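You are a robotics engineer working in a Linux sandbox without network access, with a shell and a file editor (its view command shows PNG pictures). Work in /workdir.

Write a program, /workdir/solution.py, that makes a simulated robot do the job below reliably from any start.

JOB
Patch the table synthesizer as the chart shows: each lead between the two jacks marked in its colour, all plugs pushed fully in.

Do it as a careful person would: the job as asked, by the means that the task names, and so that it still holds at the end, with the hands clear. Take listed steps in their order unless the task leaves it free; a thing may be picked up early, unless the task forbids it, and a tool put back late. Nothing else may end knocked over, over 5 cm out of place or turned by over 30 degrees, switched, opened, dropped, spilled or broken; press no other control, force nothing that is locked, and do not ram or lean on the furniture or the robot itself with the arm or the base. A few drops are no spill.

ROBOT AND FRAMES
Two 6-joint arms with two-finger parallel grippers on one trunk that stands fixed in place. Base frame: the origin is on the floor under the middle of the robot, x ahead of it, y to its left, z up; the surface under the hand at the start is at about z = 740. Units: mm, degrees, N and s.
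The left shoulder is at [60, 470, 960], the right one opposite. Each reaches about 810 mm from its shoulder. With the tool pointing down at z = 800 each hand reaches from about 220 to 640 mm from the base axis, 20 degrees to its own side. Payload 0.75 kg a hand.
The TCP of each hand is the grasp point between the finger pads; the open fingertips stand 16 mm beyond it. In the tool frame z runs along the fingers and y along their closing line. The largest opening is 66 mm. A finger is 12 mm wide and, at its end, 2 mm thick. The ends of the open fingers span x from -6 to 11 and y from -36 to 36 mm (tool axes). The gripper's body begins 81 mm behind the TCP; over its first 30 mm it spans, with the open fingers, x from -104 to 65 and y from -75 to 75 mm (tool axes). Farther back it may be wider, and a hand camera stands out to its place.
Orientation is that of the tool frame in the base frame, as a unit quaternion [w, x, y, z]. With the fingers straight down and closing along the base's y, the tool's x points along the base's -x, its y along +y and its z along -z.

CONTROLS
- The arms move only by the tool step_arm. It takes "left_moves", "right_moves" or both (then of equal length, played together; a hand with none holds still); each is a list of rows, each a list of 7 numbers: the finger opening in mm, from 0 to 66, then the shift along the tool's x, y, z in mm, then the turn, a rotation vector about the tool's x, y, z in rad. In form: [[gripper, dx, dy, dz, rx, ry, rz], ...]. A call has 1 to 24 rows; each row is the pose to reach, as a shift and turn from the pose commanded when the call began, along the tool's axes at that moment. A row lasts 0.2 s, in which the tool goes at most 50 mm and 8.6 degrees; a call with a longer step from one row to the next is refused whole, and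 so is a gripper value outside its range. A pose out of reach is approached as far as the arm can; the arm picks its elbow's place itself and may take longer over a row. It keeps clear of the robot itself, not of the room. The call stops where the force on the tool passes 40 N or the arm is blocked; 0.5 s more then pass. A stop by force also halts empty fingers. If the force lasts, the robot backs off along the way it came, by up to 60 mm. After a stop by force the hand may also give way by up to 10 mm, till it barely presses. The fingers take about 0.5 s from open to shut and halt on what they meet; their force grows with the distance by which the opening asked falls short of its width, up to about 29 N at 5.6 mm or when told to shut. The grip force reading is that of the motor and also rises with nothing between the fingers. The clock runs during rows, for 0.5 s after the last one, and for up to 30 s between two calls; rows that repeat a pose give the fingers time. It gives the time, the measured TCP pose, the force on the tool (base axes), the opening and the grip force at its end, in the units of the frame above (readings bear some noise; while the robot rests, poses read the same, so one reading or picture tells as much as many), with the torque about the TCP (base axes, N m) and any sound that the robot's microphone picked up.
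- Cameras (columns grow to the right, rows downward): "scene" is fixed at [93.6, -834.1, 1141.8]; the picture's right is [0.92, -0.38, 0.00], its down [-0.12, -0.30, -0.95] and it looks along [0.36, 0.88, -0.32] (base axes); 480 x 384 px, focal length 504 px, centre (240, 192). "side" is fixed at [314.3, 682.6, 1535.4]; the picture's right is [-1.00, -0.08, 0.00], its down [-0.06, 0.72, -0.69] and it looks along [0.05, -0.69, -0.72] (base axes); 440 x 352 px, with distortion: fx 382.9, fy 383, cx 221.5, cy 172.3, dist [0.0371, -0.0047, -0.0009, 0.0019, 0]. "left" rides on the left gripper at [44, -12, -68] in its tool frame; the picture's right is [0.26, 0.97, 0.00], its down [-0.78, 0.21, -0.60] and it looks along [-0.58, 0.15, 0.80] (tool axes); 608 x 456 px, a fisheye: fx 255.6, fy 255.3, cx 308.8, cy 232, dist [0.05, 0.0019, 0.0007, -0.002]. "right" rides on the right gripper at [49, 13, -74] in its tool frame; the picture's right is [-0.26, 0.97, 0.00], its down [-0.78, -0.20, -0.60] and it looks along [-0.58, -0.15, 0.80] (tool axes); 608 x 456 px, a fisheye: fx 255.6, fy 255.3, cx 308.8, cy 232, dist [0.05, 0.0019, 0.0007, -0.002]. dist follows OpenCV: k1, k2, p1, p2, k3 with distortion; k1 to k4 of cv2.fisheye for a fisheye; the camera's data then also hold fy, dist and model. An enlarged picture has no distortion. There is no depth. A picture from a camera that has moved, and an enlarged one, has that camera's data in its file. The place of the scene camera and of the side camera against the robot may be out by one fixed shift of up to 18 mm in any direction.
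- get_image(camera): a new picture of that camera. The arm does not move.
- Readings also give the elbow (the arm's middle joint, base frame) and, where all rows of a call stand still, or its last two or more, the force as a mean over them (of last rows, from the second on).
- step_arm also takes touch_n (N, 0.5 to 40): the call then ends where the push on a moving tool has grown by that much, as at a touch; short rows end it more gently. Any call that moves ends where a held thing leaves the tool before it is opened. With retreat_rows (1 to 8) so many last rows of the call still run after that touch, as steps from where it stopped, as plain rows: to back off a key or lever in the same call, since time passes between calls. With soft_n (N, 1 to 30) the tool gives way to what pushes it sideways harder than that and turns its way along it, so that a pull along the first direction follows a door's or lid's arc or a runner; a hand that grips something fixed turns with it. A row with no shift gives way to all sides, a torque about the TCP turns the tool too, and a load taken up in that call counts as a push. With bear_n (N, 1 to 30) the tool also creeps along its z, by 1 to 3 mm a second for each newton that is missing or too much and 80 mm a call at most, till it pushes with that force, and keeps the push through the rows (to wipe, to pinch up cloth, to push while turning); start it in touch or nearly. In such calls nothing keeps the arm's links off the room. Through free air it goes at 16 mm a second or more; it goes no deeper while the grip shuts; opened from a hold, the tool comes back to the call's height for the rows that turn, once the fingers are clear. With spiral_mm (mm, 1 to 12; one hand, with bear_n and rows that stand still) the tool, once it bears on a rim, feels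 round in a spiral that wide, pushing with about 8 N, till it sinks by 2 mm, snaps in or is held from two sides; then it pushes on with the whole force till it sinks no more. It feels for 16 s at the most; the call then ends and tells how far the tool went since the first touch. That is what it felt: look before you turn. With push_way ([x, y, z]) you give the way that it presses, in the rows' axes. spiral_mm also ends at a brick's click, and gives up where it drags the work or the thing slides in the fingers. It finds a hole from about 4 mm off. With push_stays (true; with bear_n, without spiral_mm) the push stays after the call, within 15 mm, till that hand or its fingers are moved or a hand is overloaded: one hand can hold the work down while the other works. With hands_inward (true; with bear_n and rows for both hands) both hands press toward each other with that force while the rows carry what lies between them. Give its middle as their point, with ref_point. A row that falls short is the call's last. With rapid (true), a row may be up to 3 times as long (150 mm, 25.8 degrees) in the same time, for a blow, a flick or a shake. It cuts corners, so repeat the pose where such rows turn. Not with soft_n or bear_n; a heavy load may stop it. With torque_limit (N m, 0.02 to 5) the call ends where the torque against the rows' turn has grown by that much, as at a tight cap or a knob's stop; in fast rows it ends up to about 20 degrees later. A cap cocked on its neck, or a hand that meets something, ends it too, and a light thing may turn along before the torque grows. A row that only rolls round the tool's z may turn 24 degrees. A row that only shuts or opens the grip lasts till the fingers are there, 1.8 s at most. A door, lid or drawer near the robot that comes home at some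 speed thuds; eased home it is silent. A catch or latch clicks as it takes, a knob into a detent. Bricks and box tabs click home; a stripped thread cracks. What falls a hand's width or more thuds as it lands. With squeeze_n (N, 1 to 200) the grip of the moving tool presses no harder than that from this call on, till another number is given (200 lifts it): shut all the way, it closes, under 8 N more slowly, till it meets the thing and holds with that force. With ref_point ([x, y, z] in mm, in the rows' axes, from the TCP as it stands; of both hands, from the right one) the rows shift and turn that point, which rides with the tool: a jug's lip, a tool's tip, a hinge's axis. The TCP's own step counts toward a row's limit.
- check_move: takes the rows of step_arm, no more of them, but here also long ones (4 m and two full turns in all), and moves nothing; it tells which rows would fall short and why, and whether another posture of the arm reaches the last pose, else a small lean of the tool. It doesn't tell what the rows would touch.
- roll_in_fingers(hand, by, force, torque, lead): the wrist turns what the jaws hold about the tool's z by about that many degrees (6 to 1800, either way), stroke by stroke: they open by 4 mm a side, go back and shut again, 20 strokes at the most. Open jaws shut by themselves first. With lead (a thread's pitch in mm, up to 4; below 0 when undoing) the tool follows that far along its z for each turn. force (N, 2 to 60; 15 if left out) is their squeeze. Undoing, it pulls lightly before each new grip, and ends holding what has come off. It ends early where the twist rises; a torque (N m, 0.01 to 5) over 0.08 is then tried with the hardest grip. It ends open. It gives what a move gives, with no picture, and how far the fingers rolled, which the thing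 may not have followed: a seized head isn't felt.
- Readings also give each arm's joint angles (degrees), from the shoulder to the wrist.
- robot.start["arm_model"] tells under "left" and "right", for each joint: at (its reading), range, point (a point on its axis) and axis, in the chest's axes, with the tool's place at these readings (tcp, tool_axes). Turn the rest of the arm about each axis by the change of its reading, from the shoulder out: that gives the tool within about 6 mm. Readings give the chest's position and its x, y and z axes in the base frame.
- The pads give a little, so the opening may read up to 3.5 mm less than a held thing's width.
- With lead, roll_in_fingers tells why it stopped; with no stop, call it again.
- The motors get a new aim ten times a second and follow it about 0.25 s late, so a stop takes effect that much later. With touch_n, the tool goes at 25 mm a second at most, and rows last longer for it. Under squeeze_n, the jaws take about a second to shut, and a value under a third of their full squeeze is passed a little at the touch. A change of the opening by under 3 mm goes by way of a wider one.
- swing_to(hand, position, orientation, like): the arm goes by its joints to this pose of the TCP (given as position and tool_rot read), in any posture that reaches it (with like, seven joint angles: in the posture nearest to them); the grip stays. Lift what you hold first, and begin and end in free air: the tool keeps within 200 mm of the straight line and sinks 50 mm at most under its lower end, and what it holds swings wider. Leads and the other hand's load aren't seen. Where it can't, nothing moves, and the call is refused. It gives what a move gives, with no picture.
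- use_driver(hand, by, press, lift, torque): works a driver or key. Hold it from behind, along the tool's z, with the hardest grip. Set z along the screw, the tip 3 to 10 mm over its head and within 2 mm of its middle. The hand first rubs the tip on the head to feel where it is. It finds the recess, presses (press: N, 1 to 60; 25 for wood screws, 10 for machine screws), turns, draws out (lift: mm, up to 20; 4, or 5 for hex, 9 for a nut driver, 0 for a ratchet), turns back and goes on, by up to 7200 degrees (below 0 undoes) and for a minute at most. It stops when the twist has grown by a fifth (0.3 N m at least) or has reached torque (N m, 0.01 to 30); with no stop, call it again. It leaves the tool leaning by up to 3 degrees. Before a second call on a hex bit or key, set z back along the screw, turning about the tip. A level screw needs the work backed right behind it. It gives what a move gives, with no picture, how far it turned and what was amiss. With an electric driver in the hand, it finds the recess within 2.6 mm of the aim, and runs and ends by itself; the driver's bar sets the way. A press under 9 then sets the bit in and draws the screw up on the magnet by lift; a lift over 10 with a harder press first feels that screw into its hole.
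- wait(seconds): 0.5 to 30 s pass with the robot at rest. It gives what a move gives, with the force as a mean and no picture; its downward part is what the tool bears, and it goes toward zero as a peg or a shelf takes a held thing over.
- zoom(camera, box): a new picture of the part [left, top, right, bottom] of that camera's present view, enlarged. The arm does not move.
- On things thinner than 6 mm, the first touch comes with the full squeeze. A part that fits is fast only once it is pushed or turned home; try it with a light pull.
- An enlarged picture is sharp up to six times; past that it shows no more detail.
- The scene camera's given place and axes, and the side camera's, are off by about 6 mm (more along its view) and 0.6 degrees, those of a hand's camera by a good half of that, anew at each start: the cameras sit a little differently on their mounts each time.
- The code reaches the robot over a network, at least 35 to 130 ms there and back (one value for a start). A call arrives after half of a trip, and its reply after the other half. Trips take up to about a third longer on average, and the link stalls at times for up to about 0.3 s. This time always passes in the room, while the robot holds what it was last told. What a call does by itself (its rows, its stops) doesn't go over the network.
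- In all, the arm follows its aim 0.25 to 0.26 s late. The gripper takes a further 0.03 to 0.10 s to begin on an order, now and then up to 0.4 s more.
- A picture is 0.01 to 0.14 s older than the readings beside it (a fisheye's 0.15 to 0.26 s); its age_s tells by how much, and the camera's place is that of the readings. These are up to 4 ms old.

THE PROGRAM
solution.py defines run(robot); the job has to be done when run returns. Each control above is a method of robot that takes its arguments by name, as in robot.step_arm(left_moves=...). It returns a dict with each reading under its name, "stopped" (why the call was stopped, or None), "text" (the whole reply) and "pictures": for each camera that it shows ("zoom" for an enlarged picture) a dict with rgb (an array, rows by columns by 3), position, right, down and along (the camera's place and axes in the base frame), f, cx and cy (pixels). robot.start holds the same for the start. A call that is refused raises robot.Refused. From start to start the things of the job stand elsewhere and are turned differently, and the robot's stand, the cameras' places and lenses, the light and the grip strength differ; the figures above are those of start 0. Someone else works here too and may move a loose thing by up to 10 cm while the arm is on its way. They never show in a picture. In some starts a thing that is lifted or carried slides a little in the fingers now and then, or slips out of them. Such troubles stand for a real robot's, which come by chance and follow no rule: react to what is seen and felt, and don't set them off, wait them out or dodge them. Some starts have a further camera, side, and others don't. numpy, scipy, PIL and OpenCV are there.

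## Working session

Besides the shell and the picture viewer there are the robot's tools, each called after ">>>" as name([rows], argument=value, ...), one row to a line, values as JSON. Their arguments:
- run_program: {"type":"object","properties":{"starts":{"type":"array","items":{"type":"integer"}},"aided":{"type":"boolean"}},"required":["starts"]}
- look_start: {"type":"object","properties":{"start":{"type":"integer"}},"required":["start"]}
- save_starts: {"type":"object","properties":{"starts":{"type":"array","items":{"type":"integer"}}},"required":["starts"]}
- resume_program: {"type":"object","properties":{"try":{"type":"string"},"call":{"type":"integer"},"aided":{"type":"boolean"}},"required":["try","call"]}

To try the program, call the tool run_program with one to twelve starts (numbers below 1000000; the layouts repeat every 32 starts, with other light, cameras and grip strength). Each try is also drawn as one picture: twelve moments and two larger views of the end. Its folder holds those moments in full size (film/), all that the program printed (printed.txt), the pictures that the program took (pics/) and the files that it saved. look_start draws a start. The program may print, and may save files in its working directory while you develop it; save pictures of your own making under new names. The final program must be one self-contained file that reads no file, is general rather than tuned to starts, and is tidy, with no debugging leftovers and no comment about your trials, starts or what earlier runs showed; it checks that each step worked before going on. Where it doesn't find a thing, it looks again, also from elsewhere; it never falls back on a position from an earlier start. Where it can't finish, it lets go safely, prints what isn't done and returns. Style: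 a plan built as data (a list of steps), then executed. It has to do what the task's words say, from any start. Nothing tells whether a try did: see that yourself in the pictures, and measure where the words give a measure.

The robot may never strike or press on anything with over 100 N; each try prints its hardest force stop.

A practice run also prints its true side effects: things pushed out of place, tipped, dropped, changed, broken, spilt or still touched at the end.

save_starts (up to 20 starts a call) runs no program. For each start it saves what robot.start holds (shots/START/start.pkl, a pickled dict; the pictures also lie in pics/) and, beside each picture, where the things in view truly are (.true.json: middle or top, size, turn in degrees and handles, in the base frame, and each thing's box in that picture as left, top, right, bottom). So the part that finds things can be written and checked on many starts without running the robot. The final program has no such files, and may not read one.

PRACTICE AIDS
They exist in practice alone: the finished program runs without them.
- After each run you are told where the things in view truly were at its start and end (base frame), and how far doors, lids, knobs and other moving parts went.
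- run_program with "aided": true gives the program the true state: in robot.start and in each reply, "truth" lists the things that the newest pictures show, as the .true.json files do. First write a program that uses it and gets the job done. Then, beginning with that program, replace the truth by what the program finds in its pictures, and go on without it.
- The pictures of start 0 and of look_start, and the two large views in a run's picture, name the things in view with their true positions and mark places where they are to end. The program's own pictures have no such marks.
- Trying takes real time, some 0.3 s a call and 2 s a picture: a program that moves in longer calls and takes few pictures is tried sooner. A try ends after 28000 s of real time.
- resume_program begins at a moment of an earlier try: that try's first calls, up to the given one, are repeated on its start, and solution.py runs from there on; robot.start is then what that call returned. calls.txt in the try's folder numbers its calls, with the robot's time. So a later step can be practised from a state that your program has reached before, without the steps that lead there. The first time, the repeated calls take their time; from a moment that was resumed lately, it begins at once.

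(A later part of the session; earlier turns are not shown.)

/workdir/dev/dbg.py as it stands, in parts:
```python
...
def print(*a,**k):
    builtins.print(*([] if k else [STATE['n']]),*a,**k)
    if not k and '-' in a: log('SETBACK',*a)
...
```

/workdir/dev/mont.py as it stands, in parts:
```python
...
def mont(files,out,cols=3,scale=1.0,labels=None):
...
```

>>> run_program(starts=[480,481,482,483,484,485,486,487,488,489,491,492])

```text
start 480: the program ran to its end; ended at 932 s after 696 calls; force stops 0; side effects: none; picture: runs/040_start480/film.png
truly, at the start (base frame, mm): red patch lead middle [408.0, -335.0, 743.0]; red plug middle [402.0, -239.0, 746.0], turned 121.0 degrees; red plug middle [439.0, -244.0, 746.0], turned 13.0 degrees; yellow patch lead middle [393.0, 324.0, 743.0]; yellow plug middle [392.0, 227.0, 746.0], turned 44.0 degrees; yellow plug middle [429.0, 235.0, 746.0], turned 144.0 degrees; pink patch lead middle [623.0, 323.0, 743.0]; pink plug middle [596.0, 229.0, 746.0], turned 10.0 degrees; pink plug middle [634.0, 226.0, 746.0], turned 157.0 degrees; green patch lead middle [275.0, -318.0, 743.0]; green plug middle [303.0, -225.0, 746.0], turned -23.0 degrees; green plug middle [336.0, -243.0, 746.0], turned 107.0 degrees; purple patch lead middle [605.0, -277.0, 743.0]; purple plug middle [598.0, -180.0, 746.0], turned 149.0 degrees; purple plug middle [636.0, -185.0, 746.0], turned 14.0 degrees; blue patch lead middle [300.0, 315.0, 743.0]
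truly, at the end (base frame, mm): red patch lead middle [521.0, 81.0, 857.0]; red plug middle [484.0, 136.0, 807.0], turned 0.0 degrees; red plug middle [478.0, 25.0, 807.0], turned 6.0 degrees; yellow patch lead middle [448.0, 23.0, 825.0]; yellow plug middle [452.0, 138.0, 807.0], turned -178.0 degrees; yellow plug middle [475.0, -31.0, 807.0], turned -76.0 degrees; pink patch lead middle [464.0, 125.0, 863.0]; pink plug middle [449.0, 82.0, 807.0], turned 178.0 degrees; pink plug middle [389.0, 142.0, 807.0], turned 5.0 degrees; green patch lead middle [456.0, 56.0, 880.0]; green plug middle [446.0, 26.0, 807.0], turned -2.0 degrees; green plug middle [417.0, 84.0, 807.0], turned 55.0 degrees; purple patch lead middle [432.0, 14.0, 855.0]; purple plug middle [440.0, -85.0, 807.0], turned 19.0 degrees; purple plug middle [386.0, 85.0, 807.0], turned 175.0 degrees; blue patch lead middle [457.0, -28.0, 838.0]
All leads are patched.

start 481: the program ran to its end; ended at 1001 s after 733 calls; force stops 0; side effects: none; picture: runs/040_start481/film.png
truly, at the start (base frame, mm): red patch lead middle [427.0, -240.0, 743.0]; red plug middle [408.0, -151.0, 746.0], turned 3.0 degrees; red plug middle [441.0, -140.0, 746.0], turned 157.0 degrees; yellow patch lead middle [429.0, 492.0, 743.0]; yellow plug middle [389.0, 404.0, 746.0], turned 35.0 degrees; yellow plug middle [426.0, 395.0, 746.0], turned 102.0 degrees; pink patch lead middle [591.0, 489.0, 743.0]; pink plug middle [559.0, 397.0, 746.0], turned 10.0 degrees; pink plug middle [596.0, 392.0, 746.0], turned 150.0 degrees; green patch lead middle [331.0, -237.0, 746.0]; green plug middle [301.0, -148.0, 746.0], turned 10.0 degrees; green plug middle [354.0, -147.0, 746.0], turned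 -18.0 degrees; purple patch lead middle [578.0, -216.0, 743.0]; purple plug middle [576.0, -118.0, 746.0], turned 145.0 degrees; purple plug middle [614.0, -125.0, 746.0], turned 10.0 degrees; blue patch lead middle [288.0, 413.0, 743.0]
truly, at the end (base frame, mm): red patch lead middle [539.0, 194.0, 855.0]; red plug middle [501.0, 247.0, 807.0], turned 21.0 degrees; red plug middle [499.0, 135.0, 807.0], turned -52.0 degrees; yellow patch lead middle [506.0, 165.0, 858.0]; yellow plug middle [498.0, 79.0, 807.0], turned 113.0 degrees; yellow plug middle [469.0, 247.0, 807.0], turned 173.0 degrees; pink patch lead middle [479.0, 249.0, 846.0]; pink plug middle [405.0, 249.0, 807.0], turned 156.0 degrees; pink plug middle [468.0, 191.0, 807.0], turned -175.0 degrees; green patch lead middle [493.0, 173.0, 860.0]; green plug middle [467.0, 135.0, 807.0], turned -171.0 degrees; green plug middle [436.0, 192.0, 807.0], turned 150.0 degrees; purple patch lead middle [459.0, 118.0, 858.0]; purple plug middle [464.0, 24.0, 807.0], turned 3.0 degrees; purple plug middle [404.0, 192.0, 807.0], turned -141.0 degrees; blue patch lead middle [476.0, 100.0, 857.0]
All leads are patched.

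start 482: the program ran to its end; ended at 901 s after 693 calls; force stops 0; side effects: none; picture: runs/040_start482/film.png
truly, at the start (base frame, mm): red patch lead middle [494.0, -340.0, 743.0]; red plug middle [444.0, -259.0, 746.0], turned 140.0 degrees; red plug middle [479.0, -243.0, 746.0], turned 46.0 degrees; yellow patch lead middle [457.0, 396.0, 743.0]; yellow plug middle [447.0, 300.0, 746.0], turned 54.0 degrees; yellow plug middle [484.0, 303.0, 746.0], turned 121.0 degrees; pink patch lead middle [650.0, 288.0, 743.0]; pink plug middle [629.0, 194.0, 746.0], turned 13.0 degrees; pink plug middle [666.0, 192.0, 746.0], turned 160.0 degrees; green patch lead middle [388.0, -327.0, 743.0]; green plug middle [364.0, -233.0, 746.0], turned 24.0 degrees; green plug middle [402.0, -231.0, 746.0], turned 172.0 degrees; purple patch lead middle [668.0, -315.0, 743.0]; purple plug middle [616.0, -233.0, 746.0], turned 177.0 degrees; purple plug middle [652.0, -219.0, 746.0], turned 42.0 degrees; blue patch lead middle [362.0, 337.0, 743.0]
truly, at the end (base frame, mm): red patch lead middle [523.0, 101.0, 854.0]; red plug middle [493.0, 39.0, 807.0], turned 8.0 degrees; red plug middle [482.0, 150.0, 807.0], turned 88.0 degrees; yellow patch lead middle [500.0, 71.0, 857.0]; yellow plug middle [498.0, -17.0, 807.0], turned 138.0 degrees; yellow plug middle [451.0, 147.0, 807.0], turned 160.0 degrees; pink patch lead middle [466.0, 134.0, 858.0]; pink plug middle [455.0, 91.0, 807.0], turned -163.0 degrees; pink plug middle [387.0, 141.0, 807.0], turned -48.0 degrees; green patch lead middle [481.0, 82.0, 872.0]; green plug middle [424.0, 88.0, 807.0], turned -11.0 degrees; green plug middle [460.0, 36.0, 807.0], turned 12.0 degrees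; purple patch lead middle [451.0, 20.0, 860.0]; purple plug middle [471.0, -76.0, 807.0], turned 3.0 degrees; purple plug middle [392.0, 85.0, 807.0], turned -170.0 degrees; blue patch lead middle [475.0, 2.0, 856.0]
All leads are patched.

start 483: the program ran to its end; ended at 994 s after 752 calls; force stops 0; side effects: none; picture: runs/040_start483/film.png
truly, at the start (base frame, mm): red patch lead middle [470.0, -420.0, 743.0]; red plug middle [444.0, -327.0, 746.0], turned 132.0 degrees; red plug middle [482.0, -325.0, 746.0], turned 24.0 degrees; yellow patch lead middle [448.0, 317.0, 743.0]; yellow plug middle [426.0, 223.0, 746.0], turned 35.0 degrees; yellow plug middle [464.0, 222.0, 746.0], turned 127.0 degrees; pink patch lead middle [632.0, 328.0, 743.0]; pink plug middle [604.0, 235.0, 746.0], turned 7.0 degrees; pink plug middle [641.0, 232.0, 746.0], turned 159.0 degrees; green patch lead middle [361.0, -384.0, 743.0]; green plug middle [340.0, -289.0, 746.0], turned 22.0 degrees; green plug middle [378.0, -288.0, 746.0], turned 170.0 degrees; purple patch lead middle [686.0, -385.0, 743.0]; purple plug middle [635.0, -302.0, 746.0], turned 176.0 degrees; purple plug middle [670.0, -289.0, 746.0], turned 41.0 degrees; blue patch lead middle [335.0, 326.0, 743.0]
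truly, at the end (base frame, mm): red patch lead middle [554.0, 48.0, 850.0]; red plug middle [533.0, -9.0, 807.0], turned 28.0 degrees; red plug middle [515.0, 102.0, 807.0], turned 66.0 degrees; yellow patch lead middle [540.0, 22.0, 847.0]; yellow plug middle [484.0, 97.0, 807.0], turned -179.0 degrees; yellow plug middle [542.0, -64.0, 807.0], turned -99.0 degrees; pink patch lead middle [486.0, 85.0, 883.0]; pink plug middle [492.0, 41.0, 807.0], turned -175.0 degrees; pink plug middle [421.0, 87.0, 807.0], turned 12.0 degrees; green patch lead middle [518.0, 33.0, 873.0]; green plug middle [461.0, 36.0, 807.0], turned -7.0 degrees; green plug middle [501.0, -14.0, 807.0], turned 16.0 degrees; purple patch lead middle [489.0, -41.0, 876.0]; purple plug middle [429.0, 31.0, 807.0], turned 29.0 degrees; purple plug middle [519.0, -124.0, 807.0], turned 1.0 degrees; blue patch lead middle [520.0, -44.0, 854.0]
All leads are patched.

start 484: the program ran to its end; ended at 945 s after 725 calls; force stops 0; side effects: none; picture: runs/040_start484/film.png
truly, at the start (base frame, mm): red patch lead middle [508.0, -330.0, 743.0]; red plug middle [440.0, -258.0, 746.0], turned 129.0 degrees; red plug middle [474.0, -242.0, 746.0], turned -154.0 degrees; yellow patch lead middle [459.0, 360.0, 743.0]; yellow plug middle [427.0, 269.0, 746.0], turned 25.0 degrees; yellow plug middle [464.0, 264.0, 746.0], turned 125.0 degrees; pink patch lead middle [628.0, 399.0, 753.0]; pink plug middle [638.0, 306.0, 746.0], turned 3.0 degrees; pink plug middle [653.0, 308.0, 746.0], turned 16.0 degrees; green patch lead middle [317.0, -291.0, 743.0]; green plug middle [339.0, -196.0, 746.0], turned -21.0 degrees; green plug middle [373.0, -212.0, 746.0], turned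 -19.0 degrees; purple patch lead middle [662.0, -316.0, 743.0]; purple plug middle [641.0, -221.0, 746.0], turned 157.0 degrees; purple plug middle [679.0, -220.0, 746.0], turned 22.0 degrees; blue patch lead middle [357.0, 376.0, 743.0]
truly, at the end (base frame, mm): red patch lead middle [587.0, 95.0, 859.0]; red plug middle [549.0, 36.0, 807.0], turned 10.0 degrees; red plug middle [556.0, 147.0, 807.0], turned 97.0 degrees; yellow patch lead middle [562.0, 66.0, 855.0]; yellow plug middle [545.0, -20.0, 807.0], turned 124.0 degrees; yellow plug middle [524.0, 149.0, 807.0], turned -179.0 degrees; pink patch lead middle [533.0, 140.0, 856.0]; pink plug middle [461.0, 154.0, 807.0], turned 8.0 degrees; pink plug middle [520.0, 93.0, 807.0], turned -5.0 degrees; green patch lead middle [513.0, 78.0, 845.0]; green plug middle [517.0, 38.0, 807.0], turned 23.0 degrees; green plug middle [488.0, 96.0, 807.0], turned 55.0 degrees; purple patch lead middle [501.0, 18.0, 860.0]; purple plug middle [509.0, -74.0, 807.0], turned 1.0 degrees; purple plug middle [457.0, 98.0, 807.0], turned -136.0 degrees; blue patch lead middle [526.0, 1.0, 857.0]
patch pink - the fingers stand 0.0 mm apart, which is not a plug
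All leads are patched.

start 485: the program ran to its end; ended at 913 s after 691 calls; force stops 0; side effects: none; picture: runs/040_start485/film.png
truly, at the start (base frame, mm): red patch lead middle [426.0, -372.0, 744.0]; red plug middle [379.0, -288.0, 746.0], turned -166.0 degrees; red plug middle [431.0, -272.0, 746.0], turned -172.0 degrees; yellow patch lead middle [416.0, 342.0, 743.0]; yellow plug middle [401.0, 247.0, 746.0], turned 51.0 degrees; yellow plug middle [439.0, 248.0, 746.0], turned 118.0 degrees; pink patch lead middle [609.0, 287.0, 743.0]; pink plug middle [559.0, 204.0, 746.0], turned -5.0 degrees; pink plug middle [595.0, 191.0, 746.0], turned 142.0 degrees; green patch lead middle [389.0, -364.0, 745.0]; green plug middle [307.0, -324.0, 746.0], turned -106.0 degrees; green plug middle [327.0, -292.0, 747.0], turned -105.0 degrees; purple patch lead middle [608.0, -365.0, 743.0]; purple plug middle [600.0, -268.0, 746.0], turned 160.0 degrees; purple plug middle [638.0, -273.0, 746.0], turned 28.0 degrees; blue patch lead middle [303.0, 297.0, 743.0]
truly, at the end (base frame, mm): red patch lead middle [406.0, 60.0, 828.0]; red plug middle [421.0, -6.0, 807.0], turned -17.0 degrees; red plug middle [423.0, 106.0, 807.0], turned 52.0 degrees; yellow patch lead middle [427.0, 21.0, 832.0]; yellow plug middle [391.0, 106.0, 807.0], turned 160.0 degrees; yellow plug middle [420.0, -62.0, 807.0], turned -77.0 degrees; pink patch lead middle [401.0, 74.0, 843.0]; pink plug middle [390.0, 51.0, 807.0], turned 152.0 degrees; pink plug middle [327.0, 108.0, 807.0], turned -2.0 degrees; green patch lead middle [398.0, 23.0, 879.0]; green plug middle [389.0, -5.0, 807.0], turned 18.0 degrees; green plug middle [358.0, 51.0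, 807.0], turned 56.0 degrees; purple patch lead middle [334.0, -7.0, 832.0]; purple plug middle [386.0, -117.0, 807.0], turned 2.0 degrees; purple plug middle [326.0, 52.0, 807.0], turned -156.0 degrees; blue patch lead middle [367.0, -78.0, 850.0]
All leads are patched.

start 486: the program ran to its end; ended at 1015 s after 747 calls; force stops 0; side effects: none; picture: runs/040_start486/film.png
truly, at the start (base frame, mm): red patch lead middle [513.0, -332.0, 743.0]; red plug middle [480.0, -240.0, 746.0], turned -176.0 degrees; red plug middle [513.0, -238.0, 746.0], turned 30.0 degrees; yellow patch lead middle [449.0, 344.0, 743.0]; yellow plug middle [471.0, 250.0, 746.0], turned 57.0 degrees; yellow plug middle [506.0, 266.0, 746.0], turned 157.0 degrees; pink patch lead middle [647.0, 379.0, 743.0]; pink plug middle [649.0, 282.0, 746.0], turned 28.0 degrees; pink plug middle [686.0, 290.0, 746.0], turned 174.0 degrees; green patch lead middle [382.0, -362.0, 743.0]; green plug middle [376.0, -265.0, 746.0], turned 13.0 degrees; green plug middle [414.0, -270.0, 746.0], turned 161.0 degrees; purple patch lead middle [690.0, -304.0, 743.0]; purple plug middle [697.0, -207.0, 746.0], turned 140.0 degrees; purple plug middle [733.0, -217.0, 746.0], turned 5.0 degrees; blue patch lead middle [374.0, 348.0, 743.0]
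truly, at the end (base frame, mm): red patch lead middle [589.0, 95.0, 858.0]; red plug middle [546.0, 147.0, 807.0], turned 13.0 degrees; red plug middle [552.0, 35.0, 807.0], turned 40.0 degrees; yellow patch lead middle [559.0, 65.0, 856.0]; yellow plug middle [514.0, 145.0, 807.0], turned 168.0 degrees; yellow plug middle [555.0, -21.0, 807.0], turned -73.0 degrees; pink patch lead middle [523.0, 141.0, 867.0]; pink plug middle [517.0, 89.0, 807.0], turned -176.0 degrees; pink plug middle [451.0, 142.0, 807.0], turned 1.0 degrees; green patch lead middle [542.0, 79.0, 872.0]; green plug middle [486.0, 87.0, 807.0], turned -2.0 degrees; green plug middle [520.0, 33.0, 807.0], turned 10.0 degrees; purple patch lead middle [519.0, 18.0, 859.0]; purple plug middle [454.0, 85.0, 807.0], turned 12.0 degrees; purple plug middle [526.0, -79.0, 807.0], turned 26.0 degrees; blue patch lead middle [515.0, -38.0, 843.0]
patch purple - the plug first had to be laid within easier reach
All leads are patched.

start 487: the program ran to its end; ended at 966 s after 753 calls; force stops 0; side effects: none; picture: runs/040_start487/film.png
truly, at the start (base frame, mm): red patch lead middle [409.0, -301.0, 743.0]; red plug middle [394.0, -205.0, 746.0], turned 120.0 degrees; red plug middle [432.0, -207.0, 746.0], turned 20.0 degrees; yellow patch lead middle [407.0, 400.0, 743.0]; yellow plug middle [392.0, 304.0, 746.0], turned 52.0 degrees; yellow plug middle [430.0, 306.0, 746.0], turned 118.0 degrees; pink patch lead middle [601.0, 380.0, 743.0]; pink plug middle [626.0, 286.0, 746.0], turned 41.0 degrees; pink plug middle [660.0, 302.0, 746.0], turned -173.0 degrees; green patch lead middle [335.0, -310.0, 743.0]; green plug middle [317.0, -214.0, 746.0], turned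 20.0 degrees; green plug middle [355.0, -215.0, 746.0], turned 168.0 degrees; purple patch lead middle [590.0, -322.0, 743.0]; purple plug middle [569.0, -227.0, 746.0], turned 157.0 degrees; purple plug middle [607.0, -226.0, 746.0], turned 22.0 degrees; blue patch lead middle [334.0, 453.0, 743.0]
truly, at the end (base frame, mm): red patch lead middle [517.0, 152.0, 859.0]; red plug middle [480.0, 93.0, 807.0], turned 44.0 degrees; red plug middle [483.0, 204.0, 807.0], turned 94.0 degrees; yellow patch lead middle [486.0, 123.0, 861.0]; yellow plug middle [479.0, 37.0, 807.0], turned 112.0 degrees; yellow plug middle [451.0, 205.0, 807.0], turned 166.0 degrees; pink patch lead middle [450.0, 203.0, 879.0]; pink plug middle [449.0, 149.0, 807.0], turned 166.0 degrees; pink plug middle [387.0, 207.0, 807.0], turned -17.0 degrees; green patch lead middle [458.0, 130.0, 875.0]; green plug middle [448.0, 94.0, 807.0], turned 30.0 degrees; green plug middle [417.0, 150.0, 807.0], turned 90.0 degrees; purple patch lead middle [442.0, 76.0, 861.0]; purple plug middle [386.0, 151.0, 808.0], turned 65.0 degrees; purple plug middle [446.0, -18.0, 807.0], turned 4.0 degrees; blue patch lead middle [452.0, 40.0, 825.0]
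All leads are patched.

start 488: the program ran to its end; ended at 948 s after 683 calls; force stops 0; side effects: none; picture: runs/040_start488/film.png
truly, at the start (base frame, mm): red patch lead middle [410.0, -302.0, 743.0]; red plug middle [381.0, -210.0, 746.0], turned 134.0 degrees; red plug middle [419.0, -206.0, 746.0], turned 26.0 degrees; yellow patch lead middle [435.0, 417.0, 748.0]; yellow plug middle [386.0, 342.0, 746.0], turned 155.0 degrees; yellow plug middle [416.0, 322.0, 746.0], turned 172.0 degrees; pink patch lead middle [638.0, 397.0, 743.0]; pink plug middle [589.0, 313.0, 746.0], turned -4.0 degrees; pink plug middle [625.0, 301.0, 746.0], turned 142.0 degrees; green patch lead middle [331.0, -326.0, 743.0]; green plug middle [298.0, -234.0, 746.0], turned 29.0 degrees; green plug middle [336.0, -229.0, 746.0], turned 177.0 degrees; purple patch lead middle [576.0, -288.0, 743.0]; purple plug middle [569.0, -191.0, 746.0], turned 148.0 degrees; purple plug middle [607.0, -196.0, 746.0], turned 13.0 degrees; blue patch lead middle [342.0, 412.0, 743.0]
truly, at the end (base frame, mm): red patch lead middle [513.0, 144.0, 849.0]; red plug middle [481.0, 84.0, 807.0], turned 17.0 degrees; red plug middle [474.0, 195.0, 807.0], turned 103.0 degrees; yellow patch lead middle [487.0, 112.0, 854.0]; yellow plug middle [484.0, 28.0, 807.0], turned 100.0 degrees; yellow plug middle [443.0, 193.0, 807.0], turned 6.0 degrees; pink patch lead middle [451.0, 191.0, 868.0]; pink plug middle [446.0, 138.0, 807.0], turned -177.0 degrees; pink plug middle [379.0, 190.0, 807.0], turned 5.0 degrees; green patch lead middle [450.0, 111.0, 885.0]; green plug middle [449.0, 82.0, 807.0], turned 3.0 degrees; green plug middle [414.0, 136.0, 807.0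], turned 74.0 degrees; purple patch lead middle [440.0, 66.0, 857.0]; purple plug middle [455.0, -30.0, 807.0], turned 26.0 degrees; purple plug middle [382.0, 134.0, 807.0], turned -133.0 degrees; blue patch lead middle [462.0, 44.0, 856.0]
All leads are patched.

start 489: the program ran to its end; ended at 1055 s after 821 calls; force stops 0; side effects: none; picture: runs/040_start489/film.png
truly, at the start (base frame, mm): red patch lead middle [436.0, -306.0, 743.0]; red plug middle [413.0, -212.0, 746.0], turned 101.0 degrees; red plug middle [451.0, -211.0, 746.0], turned 53.0 degrees; yellow patch lead middle [451.0, 440.0, 744.0]; yellow plug middle [439.0, 345.0, 746.0], turned 3.0 degrees; yellow plug middle [473.0, 344.0, 746.0], turned 4.0 degrees; pink patch lead middle [634.0, 440.0, 745.0]; pink plug middle [650.0, 343.0, 746.0], turned 12.0 degrees; pink plug middle [685.0, 359.0, 746.0], turned 22.0 degrees; green patch lead middle [355.0, -296.0, 743.0]; green plug middle [332.0, -201.0, 746.0], turned 23.0 degrees; green plug middle [370.0, -200.0, 746.0], turned 171.0 degrees; purple patch lead middle [583.0, -288.0, 743.0]; purple plug middle [599.0, -195.0, 746.0], turned -5.0 degrees; purple plug middle [628.0, -200.0, 746.0], turned 140.0 degrees; blue patch lead middle [408.0, 450.0, 744.0]
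truly, at the end (base frame, mm): red patch lead middle [549.0, 158.0, 858.0]; red plug middle [516.0, 96.0, 807.0], turned 131.0 degrees; red plug middle [505.0, 208.0, 807.0], turned 34.0 degrees; yellow patch lead middle [504.0, 95.0, 826.0]; yellow plug middle [473.0, 204.0, 808.0], turned -167.0 degrees; yellow plug middle [521.0, 41.0, 807.0], turned -62.0 degrees; pink patch lead middle [435.0, 185.0, 828.0]; pink plug middle [478.0, 149.0, 807.0], turned -172.0 degrees; pink plug middle [409.0, 198.0, 807.0], turned -136.0 degrees; green patch lead middle [500.0, 142.0, 876.0]; green plug middle [447.0, 146.0, 807.0], turned 15.0 degrees; green plug middle [484.0, 93.0, 807.0], turned 23.0 degrees; purple patch lead middle [476.0, 75.0, 856.0]; purple plug middle [495.0, -18.0, 807.0], turned 27.0 degrees; purple plug middle [415.0, 143.0, 807.0], turned -118.0 degrees; blue patch lead middle [501.0, 54.0, 837.0]
All leads are patched.

start 491: the program ran to its end; ended at 992 s after 751 calls; force stops 0; side effects: none; picture: runs/040_start491/film.png
truly, at the start (base frame, mm): red patch lead middle [451.0, -346.0, 743.0]; red plug middle [447.0, -249.0, 746.0], turned 116.0 degrees; red plug middle [485.0, -255.0, 746.0], turned 12.0 degrees; yellow patch lead middle [361.0, 338.0, 745.0]; yellow plug middle [344.0, 243.0, 746.0], turned 179.0 degrees; yellow plug middle [382.0, 243.0, 746.0], turned -166.0 degrees; pink patch lead middle [626.0, 338.0, 743.0]; pink plug middle [665.0, 249.0, 746.0], turned 53.0 degrees; pink plug middle [696.0, 271.0, 746.0], turned -167.0 degrees; green patch lead middle [375.0, -352.0, 743.0]; green plug middle [338.0, -262.0, 746.0], turned 31.0 degrees; green plug middle [375.0, -255.0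, 746.0], turned -180.0 degrees; purple patch lead middle [614.0, -365.0, 743.0]; purple plug middle [591.0, -271.0, 746.0], turned 158.0 degrees; purple plug middle [629.0, -269.0, 746.0], turned 23.0 degrees; blue patch lead middle [384.0, 261.0, 743.0]
truly, at the end (base frame, mm): red patch lead middle [583.0, 93.0, 860.0]; red plug middle [537.0, 146.0, 807.0], turned 18.0 degrees; red plug middle [553.0, 36.0, 807.0], turned 17.0 degrees; yellow patch lead middle [560.0, 68.0, 855.0]; yellow plug middle [561.0, -20.0, 807.0], turned 116.0 degrees; yellow plug middle [505.0, 142.0, 807.0], turned 163.0 degrees; pink patch lead middle [509.0, 131.0, 880.0]; pink plug middle [513.0, 86.0, 807.0], turned -179.0 degrees; pink plug middle [442.0, 133.0, 807.0], turned 30.0 degrees; green patch lead middle [543.0, 74.0, 868.0]; green plug middle [482.0, 82.0, 807.0], turned 6.0 degrees; green plug middle [521.0, 31.0, 807.0], turned 15.0 degrees; purple patch lead middle [511.0, 7.0, 876.0]; purple plug middle [450.0, 77.0, 807.0], turned 28.0 degrees; purple plug middle [538.0, -80.0, 807.0], turned 6.0 degrees; blue patch lead middle [538.0, -3.0, 848.0]
All leads are patched.

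start 492: the program ran to its end; ended at 1022 s after 751 calls; force stops 0; side effects: none; picture: runs/040_start492/film.png
truly, at the start (base frame, mm): red patch lead middle [403.0, -383.0, 743.0]; red plug middle [399.0, -286.0, 746.0], turned 116.0 degrees; red plug middle [436.0, -292.0, 746.0], turned 12.0 degrees; yellow patch lead middle [386.0, 291.0, 743.0]; yellow plug middle [373.0, 195.0, 746.0], turned 36.0 degrees; yellow plug middle [411.0, 197.0, 746.0], turned 136.0 degrees; pink patch lead middle [613.0, 293.0, 743.0]; pink plug middle [572.0, 205.0, 746.0], turned 1.0 degrees; pink plug middle [609.0, 196.0, 746.0], turned 148.0 degrees; green patch lead middle [346.0, -402.0, 743.0]; green plug middle [315.0, -310.0, 746.0], turned 28.0 degrees; green plug middle [352.0, -305.0, 746.0], turned 177.0 degrees; purple patch lead middle [655.0, -377.0, 743.0]; purple plug middle [587.0, -307.0, 746.0], turned -171.0 degrees; purple plug middle [619.0, -287.0, 746.0], turned 54.0 degrees; blue patch lead middle [326.0, 301.0, 743.0]
truly, at the end (base frame, mm): red patch lead middle [528.0, 51.0, 852.0]; red plug middle [477.0, 97.0, 807.0], turned -1.0 degrees; red plug middle [499.0, -12.0, 807.0], turned 20.0 degrees; yellow patch lead middle [502.0, 18.0, 856.0]; yellow plug middle [510.0, -67.0, 807.0], turned 99.0 degrees; yellow plug middle [446.0, 91.0, 807.0], turned 179.0 degrees; pink patch lead middle [445.0, 22.0, 829.0]; pink plug middle [457.0, 36.0, 807.0], turned -177.0 degrees; pink plug middle [383.0, 79.0, 807.0], turned -142.0 degrees; green patch lead middle [482.0, 29.0, 873.0]; green plug middle [426.0, 30.0, 807.0], turned -3.0 degrees; green plug middle [468.0, -19.0, 807.0], turned 18.0 degrees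; purple patch lead middle [459.0, -37.0, 855.0]; purple plug middle [490.0, -128.0, 807.0], turned 21.0 degrees; purple plug middle [394.0, 24.0, 807.0], turned -131.0 degrees; blue patch lead middle [481.0, -93.0, 831.0]
All leads are patched.
```

```bash
cd /workdir; ls runs/040_start480 runs/040_start480/film; ls runs/040_start480/pics | wc -l; ls runs/040_start480/pics | grep png | tail -14 | tr '\n' ' '; cat dev/mont.py
```

```text
runs/040_start480:
calls.txt
film
film.png
pics
printed.txt
solution.py

runs/040_start480/film:
00_0s.png
01_38s.png
02_74s.png
03_111s.png
04_160s.png
05_229s.png
06_320s.png
07_445s.png
08_612s.png
09_716s.png
10_839s.png
11_932s.png
408
713_zoom.png 717_right.png 723_zoom.png 726_right.png 728_right.png 729_zoom.png 739_right.png 740_zoom.png 742_right.png 743_zoom.png 746_left.png 747_zoom.png 749_left.png 750_zoom.png import sys,cv2,numpy as np
def mont(files,out,cols=3,scale=1.0,labels=None):
    ims=[cv2.imread(f) if isinstance(f,str) else f for f in files]
    ims=[i if i is not None else np.zeros((100,100,3),np.uint8) for i in ims]
    ims=[cv2.resize(i,None,fx=scale,fy=scale,interpolation=cv2.INTER_CUBIC if scale>1 else cv2.INTER_AREA) for i in ims]
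    h=max(i.shape[0] for i in ims);w=max(i.shape[1] for i in ims)
    rows=(len(ims)+cols-1)//cols
    M=np.zeros((rows*h,cols*w,3),np.uint8)
    for k,i in enumerate(ims):
        r,c=divmod(k,cols);M[r*h:r*h+i.shape[0],c*w:c*w+i.shape[1]]=i
        lab=labels[k] if labels else (files[k][-28:] if isinstance(files[k],str) else str(k))
        cv2.putText(M,lab,(c*w+3,r*h+14),0,0.45,(0,255,255),1)
    cv2.imwrite(out,M)
if __name__=='__main__':
    mont(sys.argv[4:],sys.argv[1],int(sys.argv[2]),float(sys.argv[3]))
```

View /workdir/runs/040_start480/film.png

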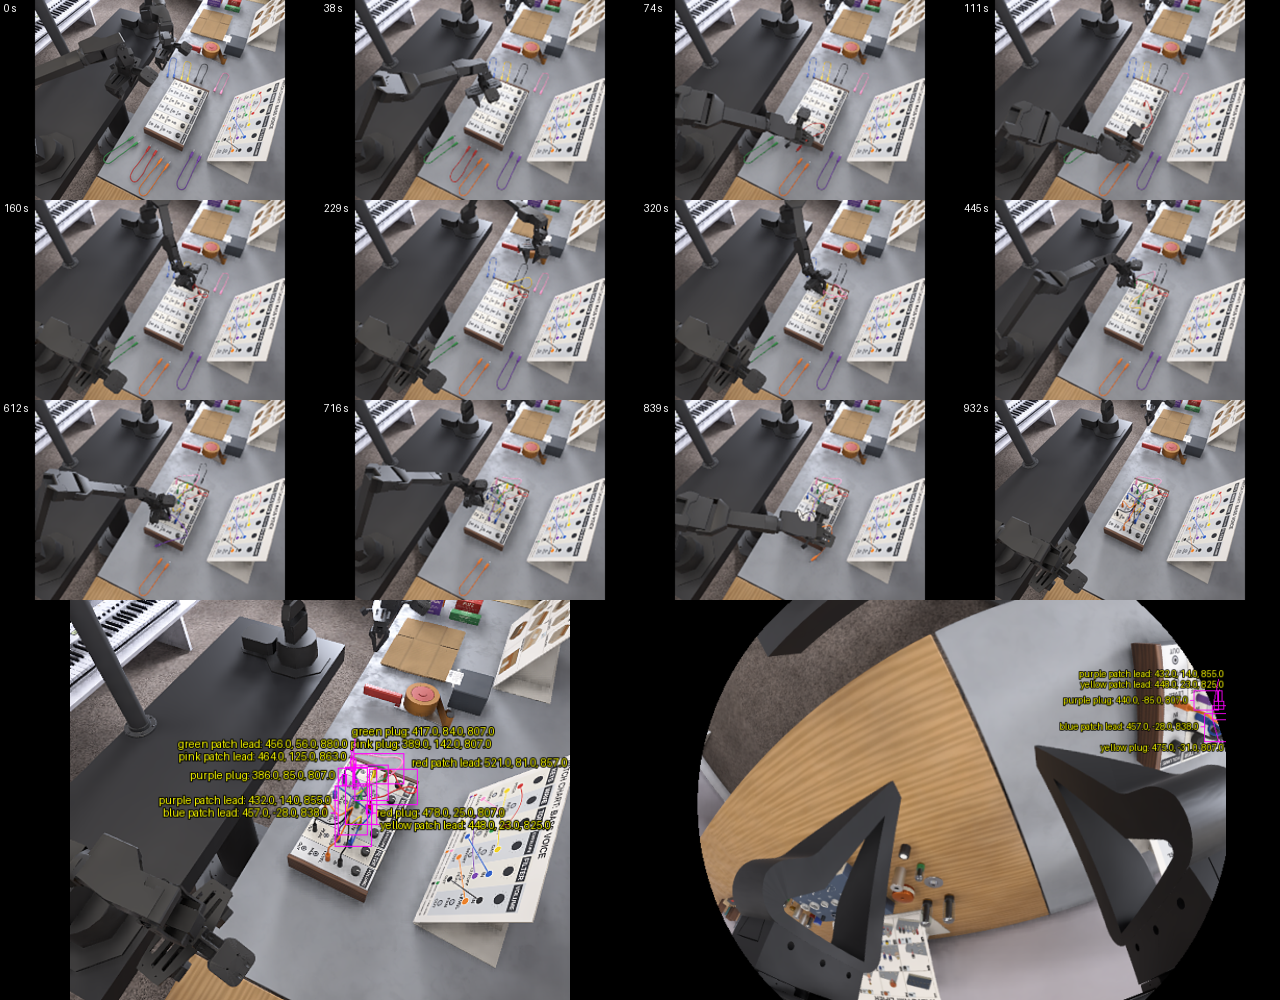

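```bash
cd /workdir/dev; cat > lastzoom.py <<'E'
import sys,glob,os,cv2
from mont import mont
run=sys.argv[1]; hand=sys.argv[2]
fs=[];labs=[]
for d in sorted(glob.glob(f'/workdir/runs/{run}_start*')):
    p=sorted(glob.glob(d+'/pics/*.png'),key=lambda f:int(os.path.basename(f).split('_')[0]))
    k=[i for i in range(1,len(p)) if p[i].endswith('zoom.png') and p[i-1].endswith(hand+'.png')]
    # second of the last run of inspections
    j=len(k)-1
    while j>0 and k[j]-k[j-1]==2 and len(k)-j<4: j-=1
    cand=k[j:]
    fs.append(p[k[-1]]);labs.append(d[-8:]+' '+os.path.basename(fs[-1]))
for n in range(0,len(fs),6):
    ims=[cv2.resize(cv2.imread(f),(600,600),interpolation=cv2.INTER_AREA) for f in fs[n:n+6]]
    mont(ims,f'/workdir/view/z{n//6}.png',3,1.0,labs[n:n+6])
print(labs)
E
python3 lastzoom.py 040 right
```

```text
['start480 743_zoom.png', 'start481 782_zoom.png', 'start482 740_zoom.png', 'start483 799_zoom.png', 'start484 773_zoom.png', 'start485 737_zoom.png', 'start486 795_zoom.png', 'start487 807_zoom.png', 'start488 729_zoom.png', 'start489 871_zoom.png', 'start491 800_zoom.png', 'start492 796_zoom.png']
```

View /workdir/view/z0.png

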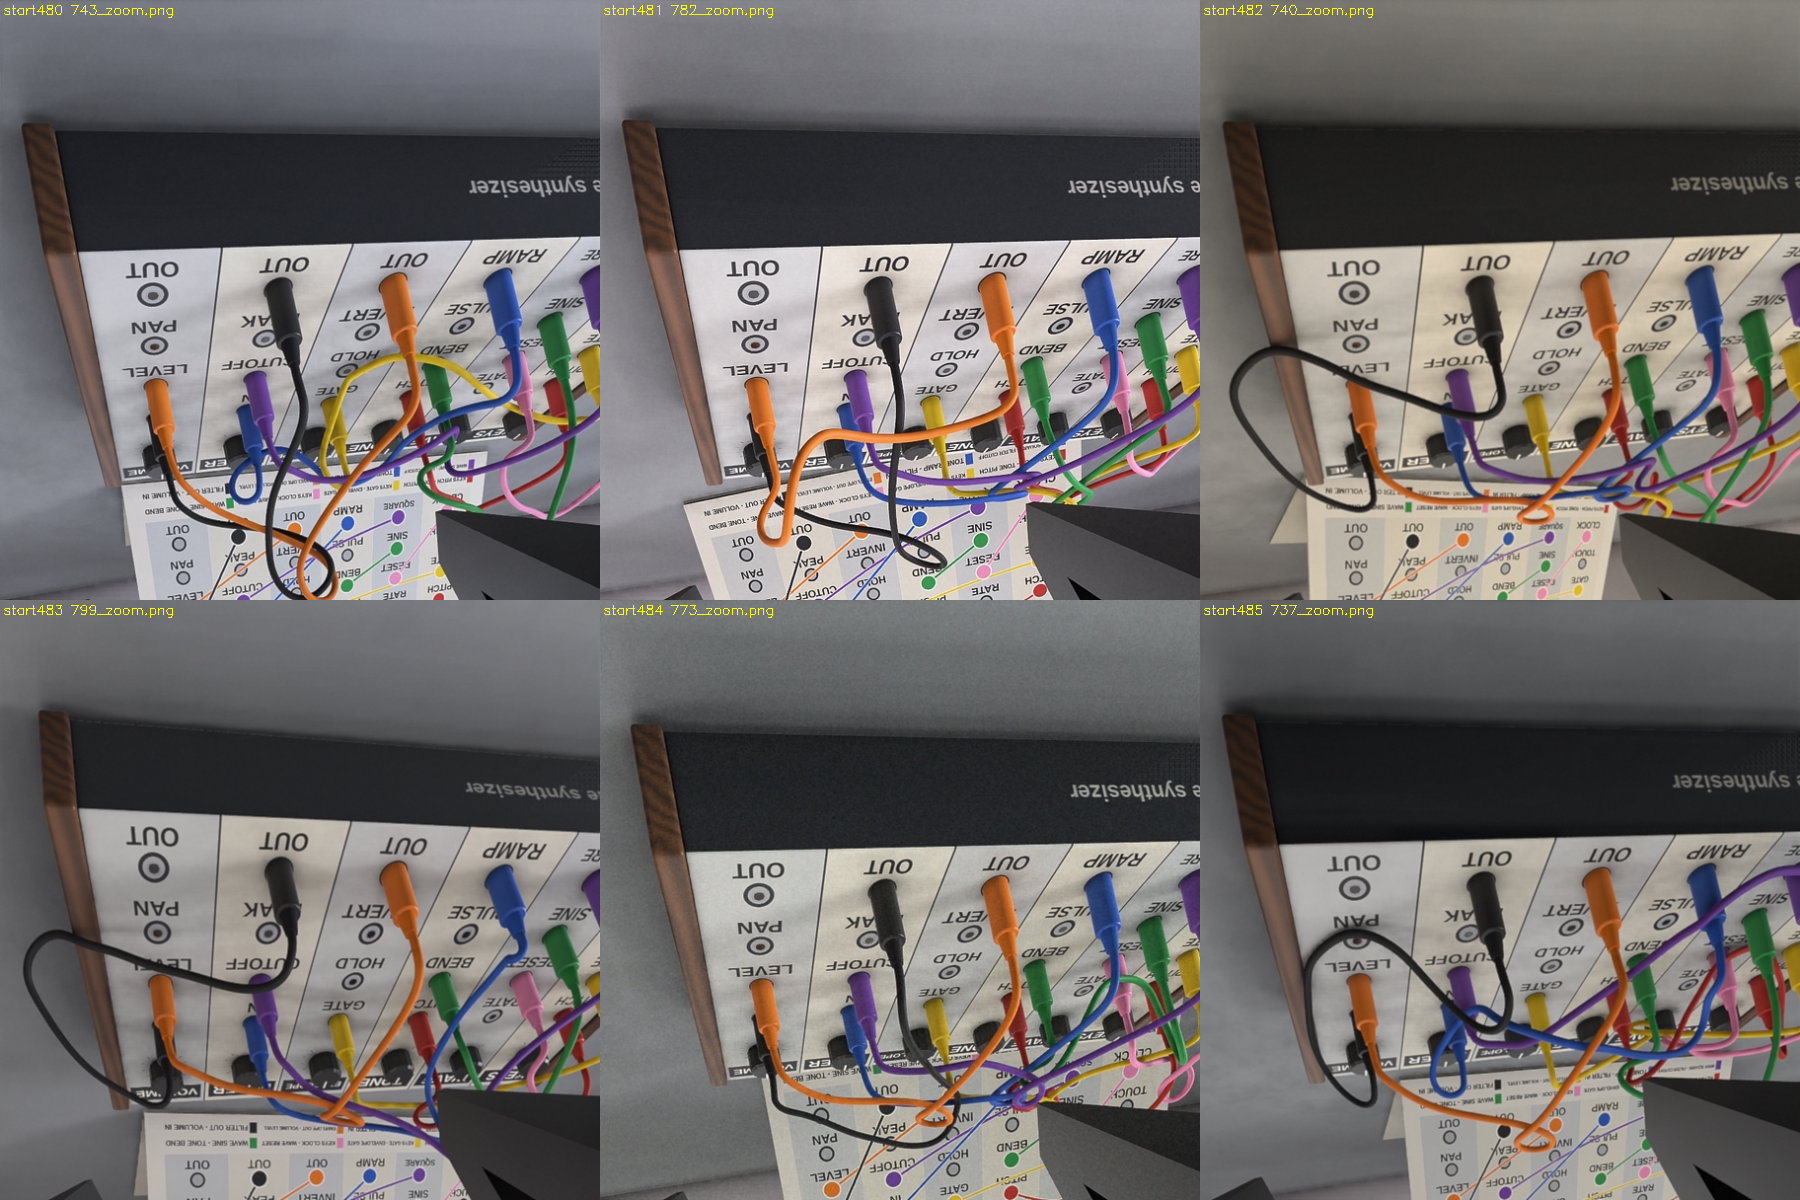

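View /workdir/view/z1.png

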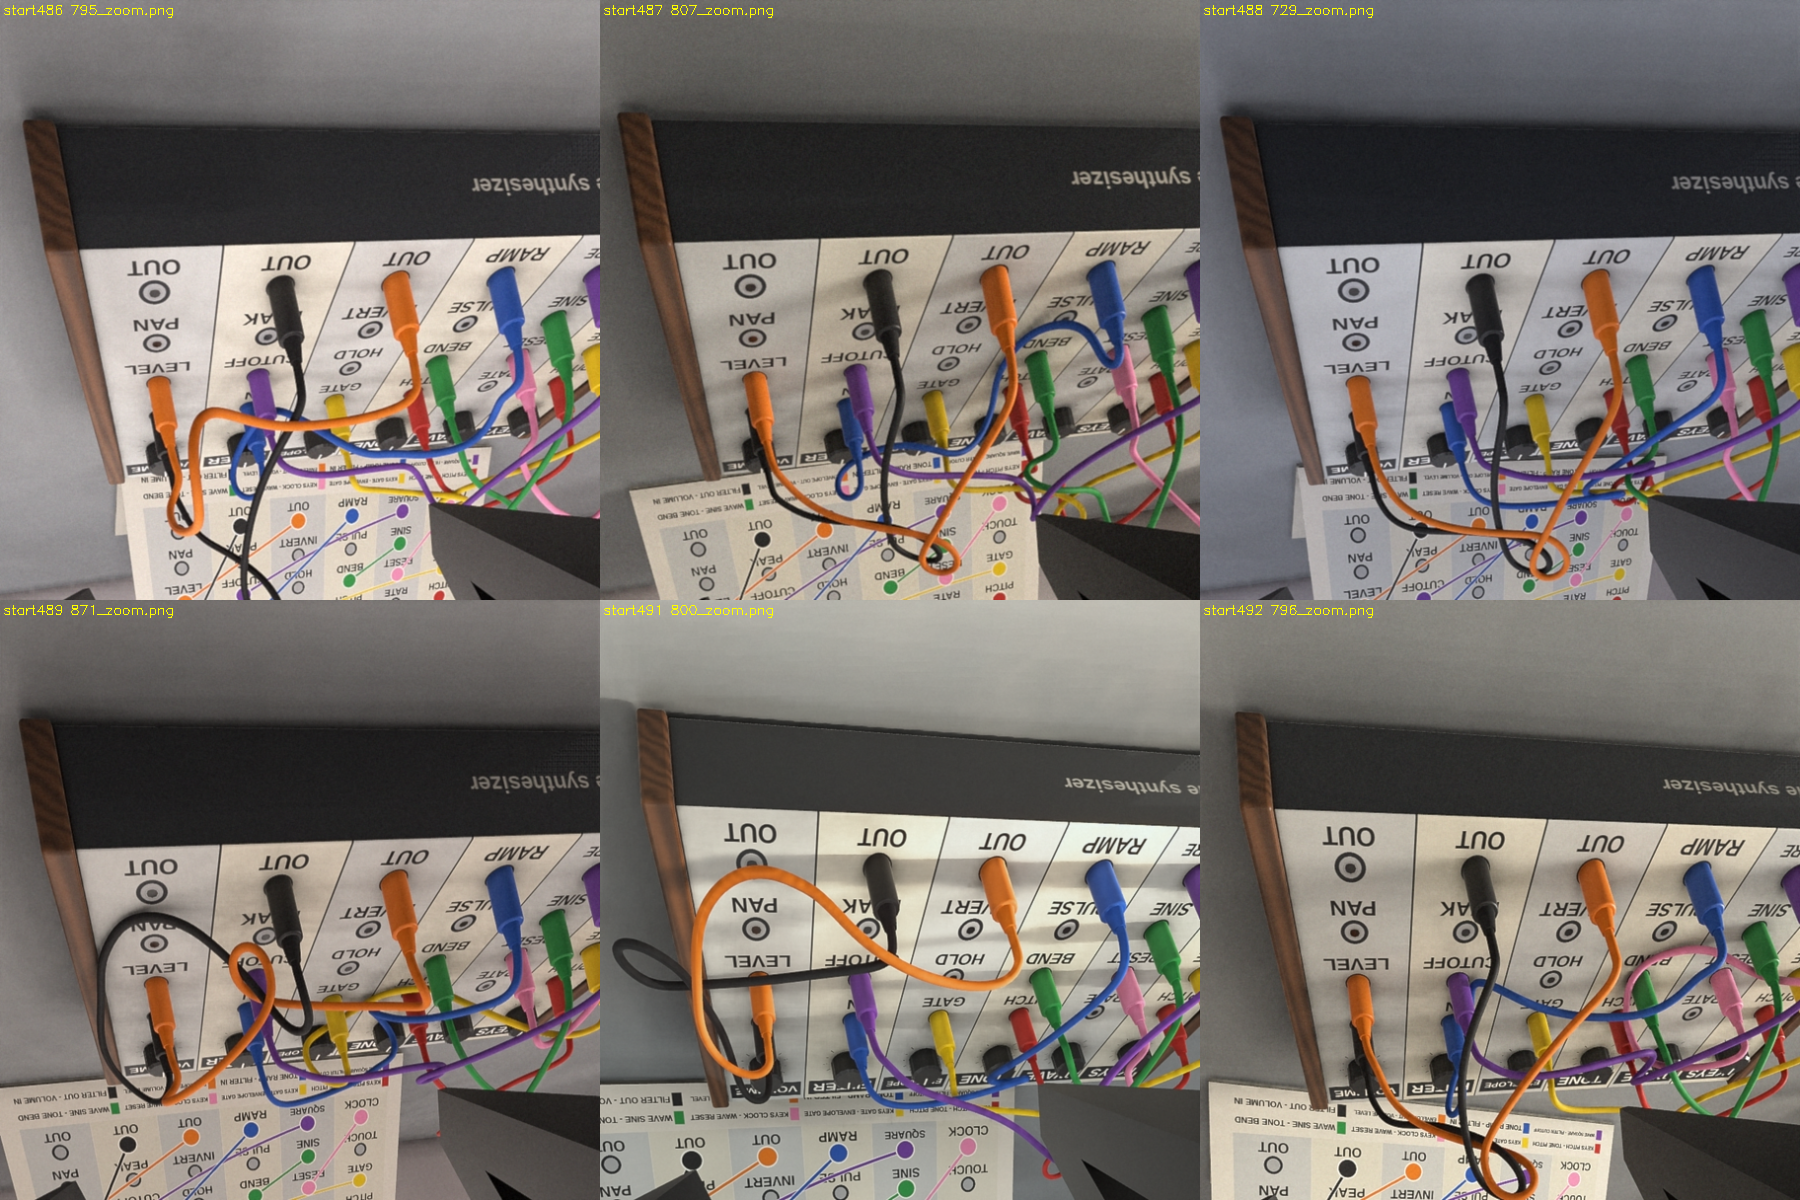

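```bash
cd /workdir/dev; head -5 ../runs/040_start480/calls.txt | cut -c1-250; grep -c -i snap ../runs/040_start4*/calls.txt; cat > lastzoom2.py <<'E'
import sys,glob,os,cv2
from mont import mont
run=sys.argv[1]
ims=[];labs=[]
for d in sorted(glob.glob(f'/workdir/runs/{run}_start*')):
    p=sorted(glob.glob(d+'/pics/*.png'),key=lambda f:int(os.path.basename(f).split('_')[0]))
    k=[i for i in range(1,len(p)) if p[i].endswith('zoom.png') and p[i-1].endswith('right.png')]
    f=p[k[-2]];im=cv2.imread(f);h=im.shape[0]
    ims.append(cv2.resize(im[int(.2*h):int(.9*h),int(.08*h):int(.78*h)],(450,450),interpolation=cv2.INTER_AREA));labs.append(d[-8:]+' '+os.path.basename(f))
mont(ims,'/workdir/view/z2.png',4,1.0,labs)
E
python3 lastzoom2.py 040
```

```text
1 2.6 s step_arm
2 4.3 s step_arm
3 4.4 s get_image
4 6.5 s step_arm
5 6.6 s get_image
../runs/040_start480/calls.txt:0
../runs/040_start481/calls.txt:0
../runs/040_start482/calls.txt:0
../runs/040_start483/calls.txt:0
../runs/040_start484/calls.txt:0
../runs/040_start485/calls.txt:0
../runs/040_start486/calls.txt:0
../runs/040_start487/calls.txt:0
../runs/040_start488/calls.txt:0
../runs/040_start489/calls.txt:0
../runs/040_start491/calls.txt:0
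../runs/040_start492/calls.txt:0
```

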